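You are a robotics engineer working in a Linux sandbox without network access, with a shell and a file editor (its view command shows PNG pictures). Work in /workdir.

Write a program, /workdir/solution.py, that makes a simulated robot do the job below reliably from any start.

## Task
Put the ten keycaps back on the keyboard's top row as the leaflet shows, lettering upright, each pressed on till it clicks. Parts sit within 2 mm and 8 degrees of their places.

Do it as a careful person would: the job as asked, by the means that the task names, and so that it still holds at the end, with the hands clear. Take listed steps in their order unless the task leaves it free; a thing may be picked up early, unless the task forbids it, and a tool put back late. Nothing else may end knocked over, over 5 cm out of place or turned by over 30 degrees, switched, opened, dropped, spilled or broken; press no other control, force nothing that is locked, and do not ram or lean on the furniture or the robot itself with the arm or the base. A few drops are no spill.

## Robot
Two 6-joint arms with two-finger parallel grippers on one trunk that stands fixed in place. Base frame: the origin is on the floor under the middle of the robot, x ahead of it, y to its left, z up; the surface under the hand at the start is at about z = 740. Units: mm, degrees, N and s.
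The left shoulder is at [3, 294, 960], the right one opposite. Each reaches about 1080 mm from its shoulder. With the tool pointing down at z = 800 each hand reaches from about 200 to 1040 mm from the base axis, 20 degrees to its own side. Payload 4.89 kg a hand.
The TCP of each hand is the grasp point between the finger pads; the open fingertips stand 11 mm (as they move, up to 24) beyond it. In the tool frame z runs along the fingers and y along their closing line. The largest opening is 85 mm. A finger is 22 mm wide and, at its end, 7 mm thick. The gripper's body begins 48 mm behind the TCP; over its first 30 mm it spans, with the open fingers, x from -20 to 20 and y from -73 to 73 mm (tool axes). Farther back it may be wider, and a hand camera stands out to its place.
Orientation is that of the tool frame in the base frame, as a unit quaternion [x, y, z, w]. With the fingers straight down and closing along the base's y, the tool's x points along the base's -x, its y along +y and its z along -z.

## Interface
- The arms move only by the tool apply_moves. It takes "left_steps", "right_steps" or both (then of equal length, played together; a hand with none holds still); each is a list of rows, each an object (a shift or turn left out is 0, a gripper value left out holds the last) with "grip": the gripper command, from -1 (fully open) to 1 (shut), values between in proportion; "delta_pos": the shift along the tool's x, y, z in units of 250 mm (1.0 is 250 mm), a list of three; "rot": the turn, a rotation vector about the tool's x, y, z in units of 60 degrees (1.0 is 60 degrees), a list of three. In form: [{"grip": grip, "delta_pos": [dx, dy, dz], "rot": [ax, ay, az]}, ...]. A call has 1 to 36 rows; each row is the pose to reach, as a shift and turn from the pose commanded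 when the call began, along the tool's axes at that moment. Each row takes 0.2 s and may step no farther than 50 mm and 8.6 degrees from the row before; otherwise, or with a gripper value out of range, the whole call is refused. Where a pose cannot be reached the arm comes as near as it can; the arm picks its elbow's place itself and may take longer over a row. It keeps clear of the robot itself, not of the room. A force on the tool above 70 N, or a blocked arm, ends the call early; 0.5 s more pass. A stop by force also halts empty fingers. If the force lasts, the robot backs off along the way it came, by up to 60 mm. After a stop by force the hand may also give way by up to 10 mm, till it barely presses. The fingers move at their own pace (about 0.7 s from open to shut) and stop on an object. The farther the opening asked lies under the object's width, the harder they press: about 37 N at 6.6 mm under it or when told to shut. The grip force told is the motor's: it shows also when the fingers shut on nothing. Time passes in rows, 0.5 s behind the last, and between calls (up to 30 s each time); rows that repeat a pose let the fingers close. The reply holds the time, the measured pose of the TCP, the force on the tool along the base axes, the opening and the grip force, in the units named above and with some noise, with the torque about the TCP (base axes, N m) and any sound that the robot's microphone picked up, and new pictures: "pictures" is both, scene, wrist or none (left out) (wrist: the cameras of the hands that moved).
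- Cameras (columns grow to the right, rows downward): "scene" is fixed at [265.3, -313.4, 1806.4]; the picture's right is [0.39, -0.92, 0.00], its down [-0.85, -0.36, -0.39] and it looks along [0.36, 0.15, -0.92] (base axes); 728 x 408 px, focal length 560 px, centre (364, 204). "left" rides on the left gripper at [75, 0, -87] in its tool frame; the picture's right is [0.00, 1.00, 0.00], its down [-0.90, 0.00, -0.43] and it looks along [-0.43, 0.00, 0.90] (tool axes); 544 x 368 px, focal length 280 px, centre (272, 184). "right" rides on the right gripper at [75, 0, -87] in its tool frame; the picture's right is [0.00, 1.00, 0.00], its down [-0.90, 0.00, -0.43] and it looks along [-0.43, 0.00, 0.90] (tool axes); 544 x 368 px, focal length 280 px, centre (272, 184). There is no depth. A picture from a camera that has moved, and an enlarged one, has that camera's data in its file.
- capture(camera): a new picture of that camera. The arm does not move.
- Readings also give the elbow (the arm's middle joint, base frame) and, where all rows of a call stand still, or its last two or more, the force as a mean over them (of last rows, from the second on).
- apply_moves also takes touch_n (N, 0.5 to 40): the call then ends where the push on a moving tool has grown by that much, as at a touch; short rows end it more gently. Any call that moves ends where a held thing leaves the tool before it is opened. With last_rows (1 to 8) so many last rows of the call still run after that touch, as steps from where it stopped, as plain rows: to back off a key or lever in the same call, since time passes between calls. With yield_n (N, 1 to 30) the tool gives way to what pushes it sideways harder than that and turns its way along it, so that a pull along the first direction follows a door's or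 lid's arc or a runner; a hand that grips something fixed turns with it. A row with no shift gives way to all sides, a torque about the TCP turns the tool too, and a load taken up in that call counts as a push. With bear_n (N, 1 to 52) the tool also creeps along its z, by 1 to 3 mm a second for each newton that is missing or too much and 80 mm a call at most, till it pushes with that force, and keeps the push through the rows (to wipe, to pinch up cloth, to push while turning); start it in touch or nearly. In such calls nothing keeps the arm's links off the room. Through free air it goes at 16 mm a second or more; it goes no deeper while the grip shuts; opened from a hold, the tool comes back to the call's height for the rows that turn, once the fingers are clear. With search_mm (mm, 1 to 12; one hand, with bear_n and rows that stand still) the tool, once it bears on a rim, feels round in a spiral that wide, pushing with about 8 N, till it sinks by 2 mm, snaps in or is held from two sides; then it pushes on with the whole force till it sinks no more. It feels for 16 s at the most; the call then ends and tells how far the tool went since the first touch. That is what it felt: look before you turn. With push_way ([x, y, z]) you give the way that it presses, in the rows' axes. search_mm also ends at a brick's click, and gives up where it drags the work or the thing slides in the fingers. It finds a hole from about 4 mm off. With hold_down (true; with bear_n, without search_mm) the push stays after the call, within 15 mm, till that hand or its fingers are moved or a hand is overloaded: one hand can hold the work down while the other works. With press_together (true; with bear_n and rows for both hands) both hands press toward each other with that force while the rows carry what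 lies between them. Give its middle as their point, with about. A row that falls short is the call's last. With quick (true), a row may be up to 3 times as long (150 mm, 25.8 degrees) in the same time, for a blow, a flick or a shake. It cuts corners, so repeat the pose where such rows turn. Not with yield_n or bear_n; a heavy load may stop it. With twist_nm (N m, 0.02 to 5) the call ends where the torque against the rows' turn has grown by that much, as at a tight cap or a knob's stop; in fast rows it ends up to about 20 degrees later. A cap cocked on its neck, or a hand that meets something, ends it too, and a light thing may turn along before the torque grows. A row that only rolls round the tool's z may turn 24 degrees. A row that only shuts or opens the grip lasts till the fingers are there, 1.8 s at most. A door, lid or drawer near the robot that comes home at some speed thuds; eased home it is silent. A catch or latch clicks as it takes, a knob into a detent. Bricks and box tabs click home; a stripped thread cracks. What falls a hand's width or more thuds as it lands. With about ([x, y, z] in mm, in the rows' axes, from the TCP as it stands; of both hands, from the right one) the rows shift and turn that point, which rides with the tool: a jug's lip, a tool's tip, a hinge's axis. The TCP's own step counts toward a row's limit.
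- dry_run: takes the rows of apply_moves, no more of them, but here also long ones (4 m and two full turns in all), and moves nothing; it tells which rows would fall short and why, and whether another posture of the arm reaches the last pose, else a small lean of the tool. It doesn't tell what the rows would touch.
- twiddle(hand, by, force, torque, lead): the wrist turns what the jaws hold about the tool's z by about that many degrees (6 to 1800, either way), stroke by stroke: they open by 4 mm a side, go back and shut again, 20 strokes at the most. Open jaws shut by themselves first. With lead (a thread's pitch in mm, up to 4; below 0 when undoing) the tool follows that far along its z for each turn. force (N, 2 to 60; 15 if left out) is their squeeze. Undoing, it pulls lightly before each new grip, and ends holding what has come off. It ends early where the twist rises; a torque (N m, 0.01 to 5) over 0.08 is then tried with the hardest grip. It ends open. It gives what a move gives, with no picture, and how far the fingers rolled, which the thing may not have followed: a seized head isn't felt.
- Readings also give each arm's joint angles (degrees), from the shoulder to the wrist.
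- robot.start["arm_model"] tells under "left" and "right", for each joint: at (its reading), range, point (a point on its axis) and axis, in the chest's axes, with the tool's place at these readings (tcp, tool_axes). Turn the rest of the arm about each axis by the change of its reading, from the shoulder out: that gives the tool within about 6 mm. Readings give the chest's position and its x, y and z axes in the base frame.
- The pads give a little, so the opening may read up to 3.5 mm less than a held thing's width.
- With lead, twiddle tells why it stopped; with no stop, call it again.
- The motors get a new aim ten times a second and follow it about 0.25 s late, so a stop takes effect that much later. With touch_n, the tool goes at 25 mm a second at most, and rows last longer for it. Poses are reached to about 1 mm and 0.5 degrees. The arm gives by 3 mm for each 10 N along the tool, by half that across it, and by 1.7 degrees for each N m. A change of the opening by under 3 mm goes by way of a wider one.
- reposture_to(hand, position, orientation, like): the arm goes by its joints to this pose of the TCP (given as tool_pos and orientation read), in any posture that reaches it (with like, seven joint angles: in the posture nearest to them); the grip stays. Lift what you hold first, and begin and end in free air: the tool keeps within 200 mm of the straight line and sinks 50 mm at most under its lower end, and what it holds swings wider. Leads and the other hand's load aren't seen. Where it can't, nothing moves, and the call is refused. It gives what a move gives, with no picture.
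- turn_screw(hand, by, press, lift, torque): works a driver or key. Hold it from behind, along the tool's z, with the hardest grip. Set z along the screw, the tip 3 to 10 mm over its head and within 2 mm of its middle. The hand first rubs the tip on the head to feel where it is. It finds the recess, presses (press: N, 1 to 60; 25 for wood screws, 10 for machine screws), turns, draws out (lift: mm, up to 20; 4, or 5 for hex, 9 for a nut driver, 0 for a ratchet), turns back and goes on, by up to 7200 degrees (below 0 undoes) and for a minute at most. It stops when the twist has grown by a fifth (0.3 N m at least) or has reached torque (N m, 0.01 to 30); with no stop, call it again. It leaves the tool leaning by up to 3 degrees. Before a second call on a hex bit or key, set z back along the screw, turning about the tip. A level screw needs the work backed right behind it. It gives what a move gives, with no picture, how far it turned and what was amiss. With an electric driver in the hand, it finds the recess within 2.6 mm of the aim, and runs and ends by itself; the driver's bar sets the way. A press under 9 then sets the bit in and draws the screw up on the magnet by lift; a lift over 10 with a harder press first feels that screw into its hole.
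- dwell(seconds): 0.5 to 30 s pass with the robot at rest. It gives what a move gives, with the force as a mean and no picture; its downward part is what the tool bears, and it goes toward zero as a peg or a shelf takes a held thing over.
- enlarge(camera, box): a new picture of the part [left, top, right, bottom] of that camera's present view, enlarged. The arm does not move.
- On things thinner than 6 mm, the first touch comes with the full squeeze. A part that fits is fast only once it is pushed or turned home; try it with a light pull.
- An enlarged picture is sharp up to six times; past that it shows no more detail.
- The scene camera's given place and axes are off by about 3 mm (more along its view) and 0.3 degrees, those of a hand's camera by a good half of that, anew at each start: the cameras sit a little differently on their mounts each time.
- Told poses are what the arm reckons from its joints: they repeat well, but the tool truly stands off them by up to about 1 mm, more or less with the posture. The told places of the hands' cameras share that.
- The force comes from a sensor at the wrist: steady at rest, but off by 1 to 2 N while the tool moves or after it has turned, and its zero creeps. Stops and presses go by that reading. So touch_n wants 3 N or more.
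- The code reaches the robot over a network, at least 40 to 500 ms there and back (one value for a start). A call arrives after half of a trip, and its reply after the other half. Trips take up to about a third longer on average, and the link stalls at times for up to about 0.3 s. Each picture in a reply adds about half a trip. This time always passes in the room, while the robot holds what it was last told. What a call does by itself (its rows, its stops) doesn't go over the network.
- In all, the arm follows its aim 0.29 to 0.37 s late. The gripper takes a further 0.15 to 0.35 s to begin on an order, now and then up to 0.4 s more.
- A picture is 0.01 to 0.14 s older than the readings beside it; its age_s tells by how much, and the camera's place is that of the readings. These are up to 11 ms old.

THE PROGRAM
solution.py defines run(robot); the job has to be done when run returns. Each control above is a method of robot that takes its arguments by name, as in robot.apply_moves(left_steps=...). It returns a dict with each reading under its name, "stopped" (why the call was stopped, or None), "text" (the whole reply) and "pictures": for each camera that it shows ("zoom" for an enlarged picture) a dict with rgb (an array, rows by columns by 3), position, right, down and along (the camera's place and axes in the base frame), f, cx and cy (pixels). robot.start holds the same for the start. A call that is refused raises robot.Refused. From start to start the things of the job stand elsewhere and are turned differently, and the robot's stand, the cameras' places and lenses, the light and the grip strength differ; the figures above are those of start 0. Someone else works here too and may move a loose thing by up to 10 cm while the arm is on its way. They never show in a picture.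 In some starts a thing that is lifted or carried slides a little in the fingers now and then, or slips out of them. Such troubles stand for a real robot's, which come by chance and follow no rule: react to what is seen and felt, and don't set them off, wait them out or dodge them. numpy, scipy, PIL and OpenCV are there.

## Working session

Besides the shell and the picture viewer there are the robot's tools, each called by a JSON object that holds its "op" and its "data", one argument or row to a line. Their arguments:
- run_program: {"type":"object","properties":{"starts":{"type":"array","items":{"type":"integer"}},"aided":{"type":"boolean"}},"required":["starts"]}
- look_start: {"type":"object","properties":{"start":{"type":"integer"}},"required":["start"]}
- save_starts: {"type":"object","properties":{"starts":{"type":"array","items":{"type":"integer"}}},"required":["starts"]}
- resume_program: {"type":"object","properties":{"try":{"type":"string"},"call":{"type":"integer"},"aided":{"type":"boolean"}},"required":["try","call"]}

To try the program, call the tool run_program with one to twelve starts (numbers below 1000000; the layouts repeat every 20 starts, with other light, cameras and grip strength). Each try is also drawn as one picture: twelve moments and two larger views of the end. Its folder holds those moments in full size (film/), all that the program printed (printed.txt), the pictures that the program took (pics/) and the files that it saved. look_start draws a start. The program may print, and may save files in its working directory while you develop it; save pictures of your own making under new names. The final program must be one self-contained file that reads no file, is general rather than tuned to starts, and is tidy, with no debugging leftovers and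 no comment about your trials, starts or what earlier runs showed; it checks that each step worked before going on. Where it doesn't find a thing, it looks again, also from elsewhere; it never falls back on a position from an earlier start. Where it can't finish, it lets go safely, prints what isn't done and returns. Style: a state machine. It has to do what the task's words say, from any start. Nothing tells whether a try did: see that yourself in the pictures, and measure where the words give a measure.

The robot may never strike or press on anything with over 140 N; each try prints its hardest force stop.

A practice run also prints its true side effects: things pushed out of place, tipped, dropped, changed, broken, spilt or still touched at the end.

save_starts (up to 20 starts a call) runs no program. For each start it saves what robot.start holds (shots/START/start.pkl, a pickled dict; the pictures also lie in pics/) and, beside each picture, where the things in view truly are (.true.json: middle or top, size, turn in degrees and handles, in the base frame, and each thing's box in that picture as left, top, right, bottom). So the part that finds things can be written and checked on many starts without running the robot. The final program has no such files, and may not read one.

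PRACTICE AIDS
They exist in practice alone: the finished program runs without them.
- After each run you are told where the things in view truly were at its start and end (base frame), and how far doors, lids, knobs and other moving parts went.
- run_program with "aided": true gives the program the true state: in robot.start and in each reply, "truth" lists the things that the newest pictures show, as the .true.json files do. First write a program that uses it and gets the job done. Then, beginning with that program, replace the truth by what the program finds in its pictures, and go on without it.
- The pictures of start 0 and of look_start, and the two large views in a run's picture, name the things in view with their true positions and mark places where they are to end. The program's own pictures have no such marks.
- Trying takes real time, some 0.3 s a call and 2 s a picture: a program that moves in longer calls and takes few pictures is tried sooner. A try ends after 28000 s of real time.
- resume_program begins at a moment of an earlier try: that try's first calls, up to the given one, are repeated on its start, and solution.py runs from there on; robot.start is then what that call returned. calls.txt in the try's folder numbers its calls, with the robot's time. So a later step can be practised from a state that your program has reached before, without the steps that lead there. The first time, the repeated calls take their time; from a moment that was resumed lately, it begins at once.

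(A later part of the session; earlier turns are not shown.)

```bash
cd /workdir && sed -n 1,520p dev/body.py
```

```text
# ---------------------------------------------------------------- geometry

def turn(vector):
    return Rotation.from_rotvec(vector, degrees=True).as_matrix()


def wrap(angle):
    return (angle + 180) % 360 - 180


def downward(yaw):
    """Tool orientation with the fingers straight down; at yaw 0 they close along the base's y."""
    return turn(yaw * UP) @ np.diag([-1.0, 1.0, -1.0])


def at_height(point, z):
    return np.array([point[0], point[1], z])


def grid(half_x, half_y, step):
    """Points of the plane z = 0, arranged as the pixels of a picture taken from above."""
    x, y = (np.arange(-round(half / step), round(half / step) + 1) * step for half in (half_x, half_y))
    x, y = np.meshgrid(x, -y)
    return np.dstack([x, y, np.zeros_like(x)])


def disc(diameter):
    size = 2 * int(diameter / 2) + 1
    return cv2.getStructuringElement(cv2.MORPH_ELLIPSE, (size, size))


@dataclass
class Pose:
    position: np.ndarray
    rotation: np.ndarray

    @classmethod
    def of(cls, values):
        """The pose given by a shift and a rotation vector."""
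        return cls(np.asarray(values[:3], float), turn(values[3:]))

    def __matmul__(self, other):
        return Pose(self.to_outer(other.position), self.rotation @ other.rotation)

    def inverse(self):
        return Pose(-self.position @ self.rotation, self.rotation.T)

    def to_outer(self, points):
        return self.position + np.asarray(points) @ self.rotation.T

    def to_inner(self, points):
        return (np.asarray(points) - self.position) @ self.rotation

    def shifted(self, shift):
        return Pose(self.position + shift, self.rotation)

    def at_height(self, z):
        return Pose(at_height(self.position, z), self.rotation)

    def offset_to(self, other):
        """Shift and rotation vector that lead to the other pose, along this pose's axes."""
        step = self.inverse() @ other
        return np.r_[step.position, Rotation.from_matrix(step.rotation).as_rotvec(degrees=True)]

    def near(self, other, distance, angle):
        offset = self.offset_to(other)
        return np.linalg.norm(offset[:3]) <= distance and np.linalg.norm(offset[3:]) <= angle

    @property
    def yaw(self):
        return np.degrees(np.arctan2(-self.rotation[0, 1], self.rotation[1, 1]))

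    @property
    def tilt(self):
        return np.degrees(np.arccos(np.clip(self.rotation[2, 2], -1, 1)))


def level(position, yaw):
    return Pose(np.asarray(position, float), turn(yaw * UP))


# ---------------------------------------------------------------- vision

class View:
    """A picture with the pose of its camera."""

    def __init__(self, picture, correction):
        self.rgb = picture['rgb']
        self.focal = picture['f']
        self.centre = np.array([picture['cx'], picture['cy']])
        axes = np.column_stack([picture[name] for name in ('right', 'down', 'along')])
        self.told = Pose(np.array(picture['position']), axes)
        self.pose = self.told @ Pose.of(correction)

    def project(self, points):
        local = self.pose.to_inner(points)
        return self.centre + self.focal * local[..., :2] / np.maximum(local[..., 2:], 1.0)

    def on_plane(self, pixels, z):
        flat = (np.asarray(pixels) - self.centre) / self.focal
        rays = np.insert(flat, 2, 1.0, axis=-1) @ self.pose.rotation.T
        return self.pose.position + rays * (z - self.pose.position[2]) / rays[..., 2:]

    def scale(self, point):
        """Pixels per mm at this point."""
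        return self.focal / max(self.pose.to_inner(point)[2], 1.0)

    def sample(self, image, points, border=cv2.BORDER_REPLICATE):
        pixels = (self.project(points) - 0.5).astype(np.float32)
        return cv2.remap(image, pixels, None, cv2.INTER_LINEAR, borderMode=border)

    def log_channels(self):
        return np.log(self.rgb.astype(np.float32) + 8).transpose(2, 0, 1)


@dataclass
class Cap:
    """A cap's pose lies on its top face, with x along the lettering and y toward the lettering's top."""
    number: int
    pose: Pose
    match: float = 1.0


def draw_label(number):
    """The lettering of a cap, on 20 by 20 mm at 0.05 mm a pixel."""
    rings = [np.array([point.split(',') for point in ring.split()], float) + (101 * place, 0)
             for place, sign in enumerate(f'F{number}') for ring in GLYPHS[sign].split('/')]
    corners = np.vstack(rings)
    middle = (corners.min(0) + corners.max(0)) / 2
    scale = np.array([4, -4]) * (1.0 if number < 10 else 0.823)
    canvas = np.zeros((1600, 1600), np.uint8)
    cv2.fillPoly(canvas, [np.int32((ring - middle) * scale + 800) for ring in rings], 1)
    return cv2.resize(canvas.astype(np.float32), (400, 400), interpolation=cv2.INTER_AREA)


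def label_templates(points, blur):
    pixels = (points[..., :2] * (20, -20) + 199.5).astype(np.float32)
    return {n: cv2.remap(cv2.GaussianBlur(draw_label(n), (0, 0), 20 * blur), pixels, None, cv2.INTER_LINEAR)
            for n in SLOT}


COARSE_LABELS = label_templates(grid(6.6, 4.5, 0.3), 0.35)
FINE_POINTS = grid(6.6, 4.2, 0.2)
FINE_LABELS = label_templates(FINE_POINTS, 0.25)


def evened(patch):
    """A patch with its contrast evened out across shadows, as a unit vector."""
    patch = patch - cv2.GaussianBlur(patch, (0, 0), 4)
    power = cv2.GaussianBlur(patch ** 2, (0, 0), 4)
    values = (patch / np.sqrt(power + power.mean() + 1e-9)).ravel()
    return (values - values.mean()) / (values.std() * np.sqrt(values.size) + 1e-9)


def fit_label(view, ink, number, guess, tilt):
    """Refines a label's pose; tilt is how far its face may be expected to lean from the guess."""
    wanted = evened(FINE_LABELS[number])
    restraint = 0.014 / np.array([20, 20, 20, tilt, tilt, 40])

    def errors(values):
        pixels = view.project((guess @ Pose.of(values)).to_outer(FINE_POINTS)) - 0.5
        seen = map_coordinates(ink, [pixels[..., 1], pixels[..., 0]], order=1, mode='nearest', output=float)
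        return np.r_[evened(seen) - wanted, values * restraint]

    def slopes(values):
        return np.column_stack([errors(values + d) - errors(values - d) for d in 0.05 * np.eye(6)]) / 0.1

    fit = least_squares(errors, np.zeros(6), slopes, method='lm', x_scale=1.0, max_nfev=30, ftol=1e-4)
    return Cap(number, guess @ Pose.of(fit.x), 1 - np.sum(fit.fun[:-6] ** 2) / 2)


def read_label(view, plane, reach, numbers, tilt):
    """The best of these labels within reach of the plane's origin, at any turn; None if none matches."""
    scale = view.scale(plane.position)
    grey = cv2.GaussianBlur(view.rgb.max(2).astype(np.float32), (0, 0), max(0.5, 0.1 * scale))
    ink = 1 - grey / (cv2.morphologyEx(grey, cv2.MORPH_CLOSE, disc(3 * scale)) + 4)
    ink = cv2.GaussianBlur(ink, (0, 0), 0.2 * scale)
    points, places = grid(reach + 6.6, reach + 4.5, 0.3), grid(reach, reach, 0.3)
    scores, guesses = Counter(), {}
    for angle in range(0, 360, 10):
        frame = plane @ level((0, 0, 0), angle)
        patch = view.sample(ink, frame.to_outer(points))
        for number in numbers:
            matches = cv2.matchTemplate(patch, COARSE_LABELS[number], cv2.TM_CCOEFF_NORMED)
            _, score, _, (column, row) = cv2.minMaxLoc(matches)
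            if score > max(scores[number], 0.55):
                scores[number], guesses[number] = score, frame @ level(places[row, column], 0)
    fits = [fit_label(view, ink, number, guesses[number], tilt) for number, _ in scores.most_common(4)]
    return max((cap for cap in fits if cap.match >= GOOD_MATCH), key=lambda cap: cap.match, default=None)


def cap_blobs(view):
    """Pixels of cap-sized patches that are paler, bluer or greener than their ground, the clearest first."""
    step, z = 2.0, TABLE + CAP_HEIGHT
    half = 1.25 * (view.pose.position[2] - z)
    points = view.on_plane([view.centre[0], FINGER_ROW / 2], z) + grid(half, half, step)
    red, green, blue = view.log_channels()
    strength = 0
    for feature in (blue, green - red + 3):
        flat = np.uint8(np.clip(40 * view.sample(feature, points), 0, 255))
        solid = cv2.morphologyEx(cv2.medianBlur(flat, 5), cv2.MORPH_OPEN, disc(10 / step))
        ground = np.maximum(cv2.medianBlur(flat, 21), cv2.morphologyEx(solid, cv2.MORPH_OPEN, disc(28 / step)))
        strength = np.maximum(strength, (solid.astype(np.float32) - ground) / 40)
    strength = cv2.GaussianBlur(strength, (0, 0), 4 / step)
    pixels = view.project(points)
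    peaks = (strength == cv2.dilate(strength, disc(20 / step))) & (strength > 0.2)
    peaks &= np.all((pixels > 8) & (pixels < (view.rgb.shape[1] - 8, FINGER_ROW)), axis=2)
    return pixels[peaks][np.argsort(-strength[peaks])]


def stem_pixels(view):
    """Middles of the red patches that have the size of a switch stem."""
    red, green, _ = cv2.GaussianBlur(view.rgb.astype(np.float32), (0, 0), 0.8).transpose(2, 0, 1)
    _, _, boxes, middles = cv2.connectedComponentsWithStats(np.uint8(red > 1.6 * green + 8))
    pixels = []
    for (left, top, width, height, area), middle in zip(boxes[1:], middles[1:] + 0.5):
        whole = left > 1 and top > 1 and left + width < red.shape[1] - 1 and top + height < FINGER_ROW
        if whole and 5 < np.sqrt(area) / view.scale(view.on_plane(middle, STEM_Z)) < 12:
            pixels.append(middle)
    return np.reshape(pixels, (-1, 2))


def stem_places(row):
    return row.to_outer([(SLOT[n], 0, STEM_Z - SEATED_Z) for n in WANTED])


def find_row(view):
    """The row's frame, from the pattern of its bare stems; None if too few of them show."""
    spots = view.on_plane(stem_pixels(view), STEM_Z) @ (1, 1j, 0)
    pattern = np.array([SLOT[n] for n in WANTED])
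    first, second, slot_a, slot_b = np.meshgrid(spots, spots, pattern, pattern)
    apart = slot_b - slot_a > 4 * PITCH
    heading = (second - first)[apart] / (slot_b - slot_a)[apart]
    origin = first[apart] - heading * slot_a[apart]
    if not len(origin):
        return None
    misses = np.abs((origin[:, None] + heading[:, None] * pattern)[..., None] - spots).min(2)
    scores = np.maximum(1 - (misses / 3) ** 2, 0).sum(1) * (np.abs(np.abs(heading) - 1) < 0.1)
    best = scores.argmax()
    if scores[best] < 8.2:
        return None
    return level((origin[best].real, origin[best].imag, SEATED_Z), np.angle(heading[best], deg=True))


def calibrate(views, row):
    """The correction of a camera's mount, and the row's frame, that make its views of the stems agree."""
    seen = [stem_pixels(view) for view in views]
    restraint = 0.3 / np.array([4, 4, 8, 0.25, 0.25, 0.25, 20, 20, 5])

    def row_at(values):
        return row @ level((values[6], values[7], 0), values[8])

    def errors(values):
        stems, found = stem_places(row_at(values))[:, :2], []
        for view, pixels in zip(views, seen):
            view.pose = view.told @ Pose.of(values[:6])
            misses = view.on_plane(pixels, STEM_Z)[:, None, :2] - stems
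            found.append(misses[np.arange(len(misses)), np.linalg.norm(misses, axis=2).argmin(1)].ravel())
        return np.concatenate(found + [values * restraint])

    fit = least_squares(errors, np.zeros(9), loss='soft_l1', f_scale=0.5)
    fit = least_squares(errors, fit.x, loss='cauchy', f_scale=0.5)
    agreeing = np.sum(np.linalg.norm(fit.fun[:-9].reshape(-1, 2), axis=1) < 1.2)
    print('DEV calibration', fit.x.round(2), agreeing, [len(s) for s in seen], np.abs(fit.fun[:-9]).mean().round(2))
    return (fit.x[:6], row_at(fit.x)) if agreeing >= 15 else None


class TableMap:
    """How high things may stand on the table, judged from where bare wood shows."""
    STEP = 2.0
    TRAY_FLOOR, TRAY_RIM = 4.0, 9.0
    LEAFLET_SLOPE, LEAFLET_HEIGHT = 1.6, 265.0

    def __init__(self, row, views):
        local = grid(640, 420, self.STEP)
        self.cells = row.at_height(TABLE).to_outer(local + KEYBOARD_MIDDLE)
        wood = np.any([view.sample(self.wood_in(view), self.cells, cv2.BORDER_CONSTANT) for view in views], axis=0)
        covered = cv2.morphologyEx(np.uint8(~wood), cv2.MORPH_OPEN, disc(26 / self.STEP))
        self.height = np.where(cv2.erode(covered, disc(16 / self.STEP)), self.TRAY_FLOOR, self.TRAY_RIM * covered)
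        self.height[np.all(np.abs(local[..., :2]) <= KEYBOARD_HALF, axis=2)] = SEATED_Z - TABLE
        # Whatever stands well behind the keyboard is taken to rise as the leaflet does.
        for line in np.flatnonzero(local[:, 0, 1] > 2 * KEYBOARD_HALF[1])[::-1]:
            risen = self.height[line + 1] + self.LEAFLET_SLOPE * self.STEP
            self.height[line] = covered[line] * np.clip(risen, self.TRAY_RIM, self.LEAFLET_HEIGHT)

    @staticmethod
    def wood_in(view):
        red, _, blue = view.log_channels()
        warmth = cv2.GaussianBlur(red - blue, (0, 0), 0.8)
        usual = np.percentile(warmth[:FINGER_ROW], 85)
        return np.uint8((warmth > 0.55 * usual) & (view.rgb[..., 0] > 55))

    def tops(self, around, radius):
        """Points on top of the things near a place."""
        chosen = (self.height > 0) & (np.linalg.norm((self.cells - around)[..., :2], axis=2) < radius)
        return self.cells[chosen] + self.height[chosen, None] * UP

    def free_spot(self, near, caps):
        """The place on the table nearest to the given one with room for a hand."""
        room = self.STEP * cv2.distanceTransform(np.uint8(self.height == 0), cv2.DIST_L2, 5)
        for cap in caps:
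            room = np.minimum(room, np.linalg.norm((self.cells - cap.pose.position)[..., :2], axis=2) - CAP_WIDTH)
        cost = np.linalg.norm((self.cells - near)[..., :2], axis=2) - 10 * np.minimum(room, 45)
        return self.cells[np.unravel_index(cost.argmin(), cost.shape)]


def clearance(tool, points):
    """The least room between a hand with its fingers ready and these points; below 0 if it meets them."""
    finger = READY / 2
    tiers = [(-11, 11, finger + 8, FINGERTIP), (-11, 11, finger + 15, 14), (-20, 20, 45, -5),
             (-20, 20, 70, -30), (-60, 100, 42, -75)]
    x, y, z = tool.to_inner(points).T
    return min(np.max([low - x, x - high, np.abs(y) - half, z - end], axis=0).min(initial=100)
               for low, high, half, end in tiers)


# ---------------------------------------------------------------- hands

class Interrupted(Exception):
    """A move through free air didn't get to its end."""


class Hand:
    """One arm with its gripper and camera. All moves start from the measured pose."""

    def __init__(self, robot, side, parking):
        self.robot, self.side = robot, side
        self.outward = 1 if side == 'left' else -1
        self.parking = Pose(np.array([*parking, SURVEY_Z]), downward(0))
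        self.reply = robot.start
        self.height_error = 0.0
        self.correction = np.zeros(6)
        self.lens = View(robot.start['pictures'][side], self.correction)
        self.mount = self.pose.inverse() @ self.lens.told
        self.clicked = False
        self.slots = set()

    @property
    def pose(self):
        position = np.array(self.reply[f'{self.side}_tool_pos']) - self.height_error * UP
        return Pose(position, Rotation.from_quat(self.reply[f'{self.side}_orientation']).as_matrix())

    @property
    def gap(self):
        return self.reply[f'{self.side}_finger_gap']

    @property
    def holds_cap(self):
        return abs(self.gap - CAP_WIDTH) < 3 and self.reply[f'{self.side}_grasp_force'] > 8

    def steps_to(self, poses):
        """The rows that lead through these poses; their turns go on smoothly past half a turn."""
        steps, last = [], np.zeros(3)
        for pose in poses:
            shift, rotation = self.pose.offset_to(pose).reshape(2, 3)
            other_way = rotation * (1 - 360 / max(np.linalg.norm(rotation), 1e-6))
            last = min(rotation, other_way, key=lambda option: np.linalg.norm(option - last))
            steps.append({'delta_pos': (shift / 250).tolist(), 'rot': (last / 60).tolist()})
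        return steps

    def send(self, steps, **options):
        """Plays the steps; True if they all ran."""
        self.reply = self.robot.apply_moves(**{f'{self.side}_steps': steps}, **options)
        self.clicked |= 'snap' in str(self.reply.get('heard', ''))
        if self.reply['stopped'] or self.reply.get('heard'):
            print('DEV   ', self.side, self.reply['time_s'], self.pose.position.round(1), self.reply[f'{self.side}_wrist_force'], self.gap, self.reply['stopped'], self.reply.get('heard'))
        return not self.reply['stopped']

    def path(self, waypoints, stride, swing):
        """Poses along straight lines through the waypoints; the wrist never turns past its back."""
        poses = [self.pose]
        for goal in waypoints:
            ends = [goal]
            if abs(goal.yaw - poses[-1].yaw) > 150:
                middle = (goal.position + poses[-1].position) / 2
                ends.insert(0, Pose(middle, downward((goal.yaw + poses[-1].yaw) / 2)))
            for end in ends:
                start, offset = poses[-1], poses[-1].offset_to(end)
                count = int(np.ceil(max(np.linalg.norm(offset[:3]) / stride, np.linalg.norm(offset[3:]) / swing)))
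                poses += [start @ Pose.of(offset * (index + 1) / count) for index in range(count)]
        return poses[1:] or poses

    def follow(self, waypoints, stride=40.0, **options):
        """Moves through the waypoints; True if nothing stopped the hand."""
        poses = self.path(waypoints, stride, 7.5)
        for first in range(0, len(poses), 20):
            steps = self.steps_to(poses[first:first + 20])
            if not self.send(steps + steps[-1:], **options):
                return False
        return True

    def go(self, *waypoints, within=3.0, **options):
        """Moves through free air and ends this near to the last waypoint."""
        goal = waypoints[-1]
        for _ in range(3):
            if not self.follow(waypoints, **options):
                raise Interrupted(self.reply['stopped'])
            if self.pose.near(goal, within, within):
                return
            waypoints = [goal]
        if not self.pose.near(goal, within + 1, within + 1):
            raise Interrupted('the arm fell short')

    def feel(self, shift, force, stride=1.0):
        """Creeps by this shift; True if the hand met something with this force on the way."""
        return not self.follow([self.pose.shifted(shift)], stride, touch_n=force)

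    def reaches(self, *waypoints):
        steps = self.steps_to(self.path(waypoints, 400, 80))
        return 'fall short' not in self.robot.dry_run(**{f'{self.side}_steps': steps})['text']

    def set_gap(self, gap):
        return self.send([{'grip': 1 - 2 * gap / OPEN}])

    def look(self):
        return View(self.robot.capture(camera=self.side)['pictures'][self.side], self.correction)

    def zoom(self, point, radius):
        """An enlarged view of the surroundings of a point."""
        self.lens.pose = self.pose @ self.mount @ Pose.of(self.correction)
        size = np.array(self.lens.rgb.shape[1::-1], float)
        half = size * np.clip(radius * self.lens.scale(point) / size[1], 1 / 12, 1 / 2)
        middle = np.clip(self.lens.project(point), half, size - half)
        box = np.clip(np.r_[middle - half, middle + half], 0, np.r_[size, size])
        return View(self.robot.enlarge(camera=self.side, box=box.tolist())['pictures']['zoom'], self.correction)

    def read(self, plane, reach=9.0, numbers=SLOT, tilt=1.0):
        return read_label(self.zoom(plane.position, reach + 9), plane, reach, numbers, tilt)


# ---------------------------------------------------------------- the job

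class State(Enum):
    FIND_ROW = auto()
    CALIBRATE = auto()
    SURVEY = auto()
    FEEL_TABLE = auto()
    CHOOSE = auto()
    SEARCH = auto()
    APPROACH = auto()
    GRASP = auto()
    CARRY = auto()
    SEAT = auto()
    VERIFY = auto()
    PRESS = auto()
    SET_DOWN = auto()
    RECOVER = auto()
    INSPECT = auto()
    FINISH = auto()
    DONE = auto()


@dataclass
class Grasp:
    pose: Pose
    crosswise: bool     # by the cap's sides, which leaves the fingers no room on the keyboard
    room: float


class Job:
    """The state machine: each state is the method of its name and returns the next state."""

    def __init__(self, robot):
        self.robot = robot
        self.hands = [Hand(robot, 'left', (420, 380)), Hand(robot, 'right', (420, -330))]
        self.hand = self.hands[0]
        self.row = None
        self.map = None
        self.loose = {}             # number -> Cap
        self.last_seen = {}         # number -> where to look first for a cap that has gone
        self.seated = set(FIXED)
        self.attempts = Counter()
        self.blocked = set()        # (number, crosswise) of grips that the fingers found no room for
        self.number = None          # the cap being worked on
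        self.plan = None            # its Grasp
        self.held = None            # its pose in the tool's frame
        self.target = None          # its pose when seated
        self.pushes = 0
        self.interruptions = 0

    def run(self, state=State.FIND_ROW):
        while state is not State.DONE:
            dev_checkpoint(self, state)  # DEV
            try:
                state = getattr(self, state.name.lower())()
            except (Interrupted, self.robot.Refused) as trouble:
                print(f'{state.name} was interrupted: {trouble}')
                self.interruptions += 1
                if state is State.FINISH:
                    state = State.DONE
                else:
                    state = State.RECOVER if self.interruptions < 40 else State.FINISH
        missing = [f'F{n}' for n in sorted(set(WANTED) - self.seated)]
        print(f'Not done: {", ".join(missing)} not seated.' if missing else 'All ten keycaps are seated.')

    # ------------------------------------------------------------ shared steps

    def slot(self, number):
        return self.row @ level((SLOT[number], 0, 0), 0)

    def beside_keyboard(self, along, back, z):
        """A point given from the keyboard's middle."""
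        return at_height(self.row.to_outer(KEYBOARD_MIDDLE + (along, back, 0)), z)

    def route(self, hand, goal):
        """Waypoints to a goal: up first, and no sideways travel or turning behind the row, by the leaflet."""
        start = hand.pose.at_height(max(hand.pose.position[2], WORK_Z))
        if self.row is None:
            return start, goal
        back = self.row.rotation[:, 1]
        ends = [pose.shifted(-back * max(self.row.to_inner(pose.position)[1], 0)) for pose in (start, goal)]
        return (start, goal) if start.near(goal, 15, 15) else (start, *ends, goal)

    def travel(self, goal):
        self.hand.go(*self.route(self.hand, goal), stride=40.0 if self.held is None else 15.0)

    def park(self, hand):
        if not hand.pose.near(hand.parking, 10, 10):
```

```bash
cd /workdir && sed -n '521,$p' dev/body.py
```

```text
            hand.go(*self.route(hand, hand.parking))

    def use(self, hand):
        """Makes this hand the working one, with the other out of its way."""
        self.hand = hand
        for other in self.hands:
            if other is not hand:
                self.park(other)

    def hands_for(self, point):
        """Both hands, the one on the point's side of the keyboard first."""
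        middle = self.beside_keyboard(0, 0, TABLE)[1] / 2 if self.row else 0
        return self.hands if point[1] >= middle else self.hands[::-1]

    def look_from(self, point, yaw=0.0):
        """A picture taken with the TCP at this point; None if no hand gets there."""
        goal = Pose(np.asarray(point, float), downward(yaw))
        for hand in self.hands_for(point):
            self.use(hand)
            if hand.reaches(*self.route(hand, goal)):
                self.travel(goal)
                return hand.look()
        return None

    def note_caps(self, view, wanted):
        """Reads the blobs of a view that aren't known caps, till the wanted caps are found."""
        for pixel in cap_blobs(view)[:14]:
            if wanted <= set(self.loose):
                return
            known = [cap.pose.position for cap in self.loose.values()] + [self.slot(n).position for n in self.seated]
            if np.linalg.norm(view.project(known) - pixel, axis=1).min() < 10 * view.scale(known[0]):
                continue
            point = view.on_plane(pixel, SEATED_Z + CAP_HEIGHT)
            if np.any(np.abs(self.row.to_inner(point) - KEYBOARD_MIDDLE)[:2] > KEYBOARD_HALF):
                point = view.on_plane(pixel, TABLE + CAP_HEIGHT)
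            cap = self.hand.read(level(point, 0))
            print('DEV   blob', point.round(0), cap and (cap.number, cap.pose.position.round(1), round(cap.pose.yaw), round(cap.match, 3)))
            if cap and cap.number not in self.seated:
                self.loose[cap.number] = cap

    def free_spot(self):
        return self.map.free_spot(self.beside_keyboard(0, -150, TABLE), self.loose.values())

    def lose_cap(self, place):
        self.loose.pop(self.number, None)
        self.last_seen[self.number] = place
        self.held = None
        return State.CHOOSE

    def grasps(self, cap):
        """The ways to grip a cap, the best first."""
        tops = [self.map.tops(cap.pose.position, 160)]
        tops += [other.pose.to_outer(grid(9, 9, 3).reshape(-1, 3)) for other in self.loose.values() if other is not cap]
        tops = np.vstack(tops)
        # The fingers are wider than the cap: their overhang is kept away from a seated neighbour.
        aside = 2.0 * ((cap.number - 1 in self.seated) - (cap.number + 1 in self.seated))
        options = []
        for quarter in range(4):
            crosswise, yaw = quarter % 2 == 1, wrap(cap.pose.yaw + 90 * quarter)
            if abs(yaw) < 135:
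                position = cap.pose.to_outer((0 if crosswise else aside, 0, 0)) + (FINGERTIP - GRIP_DEPTH) * UP
                pose = Pose(position, downward(yaw))
                options.append(Grasp(pose, crosswise, clearance(pose, tops)))
        return sorted(options, key=lambda grasp: ((cap.number, grasp.crosswise) in self.blocked, -min(grasp.room, 1),
                                                  grasp.crosswise, abs(grasp.pose.yaw) - 10 * min(grasp.room, 25)))

    def reference(self):
        """The seated cap nearest to the present cap's slot."""
        return min(self.seated, key=lambda n: (abs(SLOT[n] - SLOT[self.number]), -n))

    def measure_held(self):
        """Updates the held cap's pose in the hand; False if its lettering doesn't show there."""
        cap = self.hand.read(self.hand.pose @ self.held, 6.0, [self.number], tilt=6.0)
        if cap:
            self.held = self.hand.pose.inverse() @ cap.pose
            print('DEV   held', self.held.position.round(2), (self.held.rotation[:, 2]).round(3), round(self.held.yaw, 1), round(cap.match, 3))
        return cap is not None

    def sits_well(self, cap, place):
        return cap is not None and place.near(cap.pose, 1.5, 6)

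    # ------------------------------------------------------------ states

    def find_row(self):
        for hand in self.hands:
            hand.set_gap(READY)
        for x, y in [(690, 0), (600, 0), (690, -200), (690, 200), (760, 0), (500, 0), (560, -250), (560, 250)]:
            view = self.look_from((x, y, SURVEY_Z))
            self.row = view and find_row(view)
            if self.row:
                return State.CALIBRATE
        print('The row of bare switches was not found.')
        return State.FINISH

    def calibrate(self):
        """Each hand views the stems from several sides, and learns which slots it reaches."""
        for hand in self.hands[::-1]:
            self.use(hand)
            spot = self.slot(3 if hand.outward > 0 else 8).position
            views = []
            for yaw, z in [(0, WORK_Z + 70), (90, WORK_Z + 10), (0, WORK_Z), (-90, WORK_Z + 10)]:
                goal = Pose(at_height(spot, z), downward(self.row.yaw + 90 + yaw))
                if hand.reaches(*self.route(hand, goal)):
                    self.travel(goal)
                    views.append(hand.look())
            result = calibrate(views, self.row)
            if result:
                hand.correction, self.row = result
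            for number in WANTED:
                beyond = self.slot(number).to_outer((45 * hand.outward, 0, 0))
                if hand.reaches(*(Pose(at_height(beyond, WORK_Z), downward(self.row.yaw + yaw)) for yaw in (0, 180))):
                    hand.slots.add(number)
            print('DEV', hand.side, sorted(hand.slots), self.row.position.round(2), round(self.row.yaw, 2))
        return State.SURVEY

    def survey(self):
        views = []
        for along, back in [(0, 110), (-270, 110), (-270, -40), (-270, -200), (270, -200), (270, -40), (270, 110)]:
            view = self.look_from(self.beside_keyboard(along, back, SURVEY_Z))
            if view:
                views.append(view)
                self.note_caps(view, set(WANTED) - self.seated)
        self.map = TableMap(self.row, views)
        cv2.imwrite('map.png', np.uint8(np.clip(np.sqrt(self.map.height) * 20, 0, 255)))  # DEV
        return State.FEEL_TABLE

    def feel_table(self):
        """A light touch on the table tells each hand how high its fingertips are."""
        for hand in self.hands[::-1]:
            self.use(hand)
            spot = Pose(self.free_spot(), downward(0))
            self.travel(spot.at_height(WORK_Z))
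            hand.go(spot.at_height(TABLE + FINGERTIP + 14), stride=5.0, touch_n=5)
            if hand.feel(-20 * UP, 4):
                error = hand.pose.position[2] - FINGERTIP - TABLE
                print('DEV table', error, hand.reply[f'{hand.side}_wrist_force'])
                if abs(error) < 6:
                    hand.height_error += error
            self.travel(spot.at_height(WORK_Z))
        return State.CHOOSE

    def choose(self):
        """Takes the next cap, and a hand and a grip for it."""
        waiting = [n for n in WANTED if n not in self.seated and self.attempts[n] < ATTEMPTS]
        if not waiting:
            return State.INSPECT
        self.number = waiting[0]
        self.attempts[self.number] += 1
        cap = self.loose.get(self.number)
        if cap is None:
            return State.SEARCH
        grasps = self.grasps(cap)
        print('DEV   grasps', [(round(g.pose.yaw), g.crosswise, round(g.room, 1)) for g in grasps])
        for hand in sorted(self.hands_for(cap.pose.position), key=lambda hand: self.number not in hand.slots):
            self.use(hand)
            for grasp in grasps:
                if hand.reaches(*self.route(hand, grasp.pose.at_height(WORK_Z)), grasp.pose):
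                    self.plan = grasp
                    return State.APPROACH
        print(f'F{self.number} is out of reach.')
        self.attempts[self.number] = ATTEMPTS
        return State.CHOOSE

    def search(self):
        """Looks for the cap near where it was, then all over the table."""
        spots = [(along, back) for along in (-330, -110, 110, 330) for back in (110, -20, -150, -240)]
        points = [self.beside_keyboard(along, back, SURVEY_Z - 30) for along, back in spots]
        place = self.last_seen.get(self.number)
        if place is not None:
            along, back, _ = self.row.to_inner(place) - KEYBOARD_MIDDLE
            points.sort(key=lambda point: np.linalg.norm(point - place))
            points.insert(0, self.beside_keyboard(np.clip(along, -330, 330), np.clip(back, -240, 110), SURVEY_Z))
        for point in points[:2]:  # DEV
            view = self.look_from(point)
            if view:
                self.note_caps(view, {self.number})
            if self.number in self.loose:
                return State.CHOOSE
        self.attempts[self.number] = ATTEMPTS
        return State.CHOOSE

    def approach(self):
        """Goes over the cap and makes sure that it is the right one and still lies there."""
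        expected = self.loose[self.number].pose
        self.travel(self.plan.pose.at_height(WORK_Z))
        cap = self.hand.read(expected, 15.0, tilt=3.0)
        if cap is None or cap.number != self.number:
            return self.lose_cap(expected.position)
        self.loose[self.number] = cap
        print('DEV   cap', cap.pose.position.round(1), round(cap.pose.yaw, 1), round(cap.pose.tilt, 1), round(cap.match, 3), expected.offset_to(cap.pose).round(1))
        if not expected.near(cap.pose, 8, 10):
            return State.CHOOSE
        self.plan = min(self.grasps(cap), key=lambda grasp: abs(grasp.pose.yaw - self.plan.pose.yaw))
        return State.GRASP

    def grasp(self):
        hand, cap = self.hand, self.loose[self.number]
        over = self.plan.pose.shifted((GRIP_DEPTH + 4) * UP)
        hand.go(over, within=0.5, stride=5.0, touch_n=6)
        if hand.feel(self.plan.pose.position - over.position, 4):
            hand.follow([hand.pose.shifted(1.2 * UP)])
        depth = cap.pose.position[2] + FINGERTIP - hand.pose.position[2]
        print('DEV   depth', round(depth, 1), hand.reply[f'{hand.side}_wrist_force'])
        if depth >= LEAST_GRIP_DEPTH:
            hand.set_gap(HOLD)
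            print('DEV   gap', hand.gap, hand.reply[f'{hand.side}_grasp_force'], hand.reply[f'{hand.side}_wrist_force'])
        if not hand.holds_cap:
            self.blocked ^= {(self.number, self.plan.crosswise)}
            hand.set_gap(READY)
            hand.go(hand.pose.at_height(WORK_Z))
            return State.CHOOSE
        self.held = hand.pose.inverse() @ cap.pose
        del self.loose[self.number]
        self.blocked.clear()
        self.pushes = 0
        hand.go(hand.pose.at_height(WORK_Z), stride=15.0)
        return State.SET_DOWN if self.plan.crosswise or self.number not in hand.slots else State.CARRY

    def carry(self):
        """Brings the cap over the row, and finds its place from the nearest seated cap."""
        hand, reference = self.hand, self.reference()
        rotation = downward(self.row.yaw + (0 if self.held.rotation[1, 1] > 0 else 180))
        self.travel(Pose(at_height(self.slot(reference).position - 12 * rotation[:, 0], WORK_Z), rotation))
        if not hand.holds_cap:
            return State.RECOVER
        neighbour = hand.read(self.slot(reference), 6.0, [reference])
        if neighbour is None or not self.measure_held():
            return State.SET_DOWN
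        print('DEV   neighbour', self.slot(reference).offset_to(neighbour.pose).round(2))
        self.target = level(neighbour.pose.position, self.row.yaw) @ level((SLOT[self.number] - SLOT[reference], 0, 0), 0)
        return State.SEAT

    def seat(self):
        """Lines the cap up over its stem and pushes till it clicks."""
        hand = self.hand
        over = self.target.shifted((CAP_HEIGHT + 3) * UP)
        goal = over @ self.held.inverse()
        hand.go(goal.at_height(WORK_Z), goal, stride=15.0)
        if not self.measure_held():
            return State.SET_DOWN
        hand.go(over @ self.held.inverse(), within=0.3)
        hand.clicked = False
        hand.feel(-(CAP_HEIGHT + 12) * UP, 10)
        print('DEV   pushed', self.target.offset_to(hand.pose @ self.held).round(2), hand.clicked)
        if hand.clicked:
            hand.set_gap(READY)
            self.held = None
            hand.go(hand.pose.at_height(WORK_Z), stride=10.0)
            return State.VERIFY
        self.pushes += 1
        hand.go(hand.pose.at_height(WORK_Z), stride=10.0)
        return State.CARRY if self.pushes < 3 else State.SET_DOWN

    def verify(self):
        cap = self.hand.read(self.target, 9.0, [self.number], tilt=6.0)
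        if cap is None:
            return self.lose_cap(self.target.position)
        print('DEV   verify', self.target.offset_to(cap.pose).round(2))
        if self.sits_well(cap, self.target):
            self.seated.add(self.number)
            print(f'F{self.number} is seated.')
        else:
            self.loose[self.number] = cap
        return State.CHOOSE

    def set_down(self):
        """Lays the held cap on a free spot that both hands reach, for a new grip."""
        hand = self.hand
        spot = Pose(self.free_spot(), downward(0))
        self.travel(spot.at_height(WORK_Z))
        hand.go(spot.at_height(TABLE + CAP_HEIGHT + self.held.position[2] + 7), stride=10.0)
        hand.feel(-12 * UP, 4)
        self.loose[self.number] = Cap(self.number, hand.pose @ self.held)
        hand.set_gap(READY)
        self.held = None
        hand.go(hand.pose.at_height(WORK_Z), stride=15.0)
        return State.CHOOSE

    def recover(self):
        """Backs away upward after a stop, and goes on from what the hand still holds."""
        hand = self.hand
        place = hand.pose.position
        hand.go(hand.pose.at_height(max(place[2], WORK_Z)), stride=10.0)
        if self.map is None:
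            return State.FIND_ROW
        if self.held is None:
            return State.CHOOSE
        if hand.holds_cap:
            return State.SET_DOWN
        print(f'F{self.number} has slipped out of the fingers.')
        hand.set_gap(READY)
        hand.look()  # DEV
        return self.lose_cap(place)

    def inspect(self):
        return State.FINISH

    def finish(self):
        for hand in self.hands:
            self.park(hand)
        return State.DONE


def run(robot):
    Job(robot).run()
```

```bash
cd /workdir && cat dev/t12.py && cat dev/x3.py && cat dev/x4.py && cat dev/load.py dev/lay.py dev/log.sh && ls runs | tail -30
```

```text
from load import *
import time
def find_outline(view, around, reach=12.0):
    step=0.4
    red, green, blue = view.log_channels()
    paleness = cv2.GaussianBlur(blue + 2 * (green - red), (0, 0), 0.25 * view.scale(around))
    points = grid(reach + 12, reach + 12, step)
    best=(-9,)
    inner=slice(30,-30)
    for yaw in range(0,180,4):
        frame=level(around,yaw)
        patch=view.sample(paleness, frame.to_outer(points))
        gy,gx=[np.tanh((np.roll(patch,-2,a)-np.roll(patch,2,a))/0.25) for a in (0,1)]
        for length,width in [(17.5,10),(18,13),(18,15.5),(18,18),(18,20.5)]:
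            a,b=int(round(length/2/step)),int(round(width/2/step))
            sx=cv2.blur(gx,(1,2*b-3)); sy=cv2.blur(gy,(2*a-3,1))
            edges=np.array([np.roll(sx,a,1),-np.roll(sx,-a,1),np.roll(sy,b,0),-np.roll(sy,-b,0)])[:,inner,inner]
            score=(edges.mean(0)+edges.min(0))/2
            r,c=np.unravel_index(score.argmax(),score.shape)
            if score[r,c]>best[0]:
                p=frame.to_outer(points[inner,inner][r,c])
                best=(score[r,c],level(p,yaw),length,width)
    pose=best[1]
    ins=view.sample(paleness,pose.to_outer(grid(best[2]/2-1,best[3]/2-1,0.5)))
    out=view.sample(paleness,pose.to_outer(grid(22,22,0.5)))
    return best+(np.median(ins)-np.median(out),)
if __name__=='__main__':
    ims=[]; rng=np.random.default_rng(0)
    for r in (7,9,13,18):
        L=pickle.load(open(f'/workdir/runs/016_start{r}/strays.pkl','rb'))
        for n,t,v in L['top']:
            c=np.array(t['centre']); t0=time.time()
            s,pose,l,w,con=find_outline(v,c+np.r_[rng.uniform(-4,4,2),4],10)
            F=level(c+(0,0,4),-90)
            im=v.sample(v.rgb,F.to_outer(grid(24,24,0.2))).copy()
            q=F.to_inner(pose.to_outer([(a*l/2,b*w/2,0) for a,b in[(1,1),(1,-1),(-1,-1),(-1,1)]]))[:,:2]*(5,-5)+120
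            cv2.polylines(im,[np.int32(q)],True,(255,0,255),1)
            cv2.putText(im,f"{s:.2f} c{con:.2f} e{np.linalg.norm((pose.position-c)[:2]):.1f} w{w}",(3,14),0,0.5,(255,255,0),1); ims.append(im)
    mont(ims,8,'/workdir/v/a.png',1); print(time.time()-t0)


WORDS = 'one two three four five six seven eight nine ten'.split()
def truth_of(reply):
    return {t['name']: t for t in reply.get('truth', [])}

def run(robot):
    job = Job(Counting(robot))
    T = truth_of(robot.start)
    rng = np.random.default_rng(int(abs(robot.start['left_tool_pos'][0]) * 10))
    for h in job.hands: h.set_gap(READY)
    kb = np.array(T['metal keyboard']['centre'])
    job.row = level((kb[0] + 52.4, kb[1] + 95.25, 770), -90)
    for h in job.hands: job.park(h)
    T.update(truth_of(robot.capture(camera='scene')))
    places = ['keys', 'keys', 'row', 'row', 'row', 'tray', 'tray', 'table', 'wall', 'table']
    rng.shuffle(places)
    for n, place in zip(range(1, 11), places):
        t = T.get(f'function {WORDS[n - 1]} keycap')
        if not t: continue
        c = np.array(t['centre']); yaw = (t['yaw'] + 45) % 90 - 45
        if c[0] > 830: continue
        hand = job.hands_for(c)[0]; job.use(hand)
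        try:
            pose = Pose(c + (0, 0, 5 + FINGERTIP - 7), downward(yaw))
            job.travel(pose.at_height(WORK_Z)); hand.go(pose.shifted(12 * UP), stride=15, within=1)
            if hand.feel(-12 * UP, 4, 3): hand.follow([hand.pose.shifted(1.5 * UP)])
            hand.set_gap(HOLD); hand.go(hand.pose.at_height(WORK_Z + 20))
            if not hand.holds_cap: hand.set_gap(READY); continue
            side = hand.outward
            if place == 'keys': p = kb + (rng.uniform(-50, 10), rng.uniform(-120, 120), 0)
            if place == 'row': p = kb + (rng.uniform(35, 55), rng.uniform(-90, 100), 0)
            if place == 'tray': p = np.array(T['black keycap tray' if side > 0 else 'grey keycap tray']['centre']) + (rng.uniform(-50, 50), rng.uniform(-50, 50), 0)
            if place == 'table': p = kb + (rng.uniform(-220, -120), rng.uniform(-150, 150), 0)
            if place == 'wall': p = kb + (-88, rng.uniform(-120, 120), 0)
            floor = 770 if place in ('keys', 'row') else 760
            R = downward(90 * side + rng.uniform(-25, 25)) @ turn((0, rng.uniform(45, 58), 0))
            goal = Pose(at_height(p, floor + rng.uniform(22, 40)) - 20 * R[:, 2], R)
            hand.go(Pose(at_height(p, WORK_Z + 20), downward(90 * side)), goal.shifted(30 * UP), goal)
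            hand.set_gap(30)
            hand.go(goal.shifted(40 * UP), Pose(at_height(p, WORK_Z + 30), downward(90 * side)))
            hand.set_gap(READY)
            print('dropped', n, place, p.round(), hand.reply.get('heard'))
        except Interrupted as e:
            print('interrupted', n, e); hand.set_gap(READY); hand.follow([hand.pose.shifted(40 * UP)])
    log = {'kb': kb, 'survey': [], 'top': []}
    T = {}
    for along, back in [(0, 110), (0, -40), (-270, 110), (-270, -40), (-270, -200), (270, -200), (270, -40), (270, 110)]:
        view = job.look_from(job.beside_keyboard(along, back, SURVEY_Z))
        if view:
            T.update(truth_of(job.robot.last)); log['survey'].append((view, truth_of(job.robot.last)))
    for n in range(1, 11):
        t = T.get(f'function {WORDS[n - 1]} keycap')
        if not t: print('unseen', n); continue
        print(n, t)
        c = np.array(t['centre'])
        hand = job.hands_for(c)[0]; job.use(hand)
        goal = Pose(at_height(c + (75, 0, 0), WORK_Z + 20), downward(0))
        if goal.position[0] > kb[0] + 150 or not hand.reaches(*job.route(hand, goal)): continue
        job.travel(goal)
        log['top'].append((n, t, hand.zoom(c, 30)))
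    pickle.dump(log, open('strays.pkl', 'wb'))


WORDS = 'one two three four five six seven eight nine ten'.split()
def truth_of(reply):
    return {t['name']: t for t in reply.get('truth', [])}

def run(robot):
    job = Job(Counting(robot))
    T = truth_of(robot.start)
    rng = np.random.default_rng(int(abs(robot.start['left_tool_pos'][0]) * 10))
    for h in job.hands: h.set_gap(READY)
    kb = np.array(T['metal keyboard']['centre'])
    job.row = level((kb[0] + 52.4, kb[1] + 95.25, 770), -90)
    for h in job.hands: job.park(h)
    T.update(truth_of(robot.capture(camera='scene')))
    hand = job.hands[0]; job.use(hand)
    for trial in range(26):
        caps = [t for k, t in T.items() if 'function' in k and t['tilt'] == 0 and t['centre'][2] == 745 and 300 < t['centre'][0] < kb[0] - 100 and abs(t['centre'][1] - kb[1]) < 230]
        if not caps: break
        t = caps[trial % len(caps)]; name = t['name']
        c = np.array(t['centre']); yaw = (t['yaw'] + 45) % 90 - 45
        hold = [10.5, 14.0][trial % 2]
        pose = Pose(c + (0, 0, 5 + FINGERTIP - 8), downward(yaw))
        job.travel(pose.at_height(WORK_Z)); hand.go(pose.shifted(14 * UP), pose, stride=15, within=1)
        hand.set_gap(hold); force = hand.reply['left_grasp_force']
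        low = pose.position[2] + 18
        other = np.array([kb[0] - 160, kb[1] + (130 if c[1] < kb[1] else -130), low])
        try:
            hand.go(pose.at_height(low), Pose(other, pose.rotation), pose.at_height(low), stride=15)
            h = hand.reply['left_finger_gap']
            hand.go(pose.shifted(1 * UP), stride=6, within=1); hand.set_gap(READY); hand.go(pose.at_height(WORK_Z))
            print('carried', hold, force, h)
        except Interrupted as e:
            where = hand.pose.position; gap = hand.gap
            hand.set_gap(READY); hand.go(hand.pose.at_height(1050))
            got = truth_of(robot.capture(camera='left')).get(name)
            if not got:
                job.park(hand); got = truth_of(robot.capture(camera='scene')).get(name)
            print('SLIP', hold, force, gap, str(e)[:60], where.round(), got and (got['centre'], got['tilt'], round(np.linalg.norm((got['centre'] - where)[:2]))))
            if got: T[name] = got
            else: del T[name]
"""Offline access to the solution's classes, the checkpoints and the pictures of a run."""
import json, glob, pickle, os, subprocess
import numpy as np, cv2
from PIL import Image
src = open('/workdir/dev/head.py').read() + subprocess.check_output(['python3', '/workdir/dev/glyph_text.py'], text=True) + open('/workdir/dev/body.py').read() + open('/workdir/dev/harness.py').read()
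exec(compile(src, 'sol_src', 'exec'))

def picture(path):
    d = json.load(open(path + '.json'))
    d['rgb'] = np.array(Image.open(path + '.png').convert('RGB'))
    return d

def checkpoints(run_name):
    f = open(f'/workdir/runs/{run_name}/checkpoints.pkl', 'rb'); out = []
    while True:
        try: out.append(pickle.load(f)[:2])
        except EOFError: return out

def mont(ims, cols, out, scale=1):
    ims = [Image.fromarray(np.ascontiguousarray(i)) if isinstance(i, np.ndarray) else i for i in ims]
    if scale != 1: ims = [i.resize((int(i.width * scale), int(i.height * scale)), Image.LANCZOS) for i in ims]
    w = max(i.width for i in ims); h = max(i.height for i in ims)
    im = Image.new('RGB', (w * cols, h * ((len(ims) + cols - 1) // cols)))
    for k, i in enumerate(ims): im.paste(i, ((k % cols) * w, (k // cols) * h))
    im.save(out)
import sys; sys.path.insert(0,'dev')
from truth import *
for s in range(20):
    t=truth(s); kb=t['metal keyboard']['centre']
    o=[]
    for i,n in enumerate(N):
        c=t.get(f'function {n} keycap')
        o.append('?' if c is None else '%d,%d%s/%d'%(c['centre'][0],c['centre'][1],'T' if c['centre'][2]>747 else '',c['yaw']))
    oth={k[:5]:(v['centre'][:2],v['yaw']) for k,v in t.items() if 'tray' in k or 'leaflet' in k}
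    print(s,kb[:2],' '.join(o)); print('     ',' '.join(f'{k}{int(v[0][0])},{int(v[0][1])}/{int(v[1])}' for k,v in oth.items()))
#!/bin/bash
sed 's/np.float64//g; s/stopped in row \([0-9]*\) ([a-z]* hand): the force on the tool changed.*tool got/TOUCH\1/; s/; the commanded pose is now the measured one//' /workdir/runs/$1*/printed.txt | cut -c1-200
003_start0
004_start0
005_start0
006_start1
006_start11
006_start14
006_start16
006_start4
006_start8
007_start0
008_start5
009_start2
010_start2
011_start0
011_start1
011_start2
011_start3
012_start2
013_start2
014_start2
015_start2
016_start13
016_start18
016_start7
016_start9
017_start13
017_start18
017_start2
017_start3
017_start9
```

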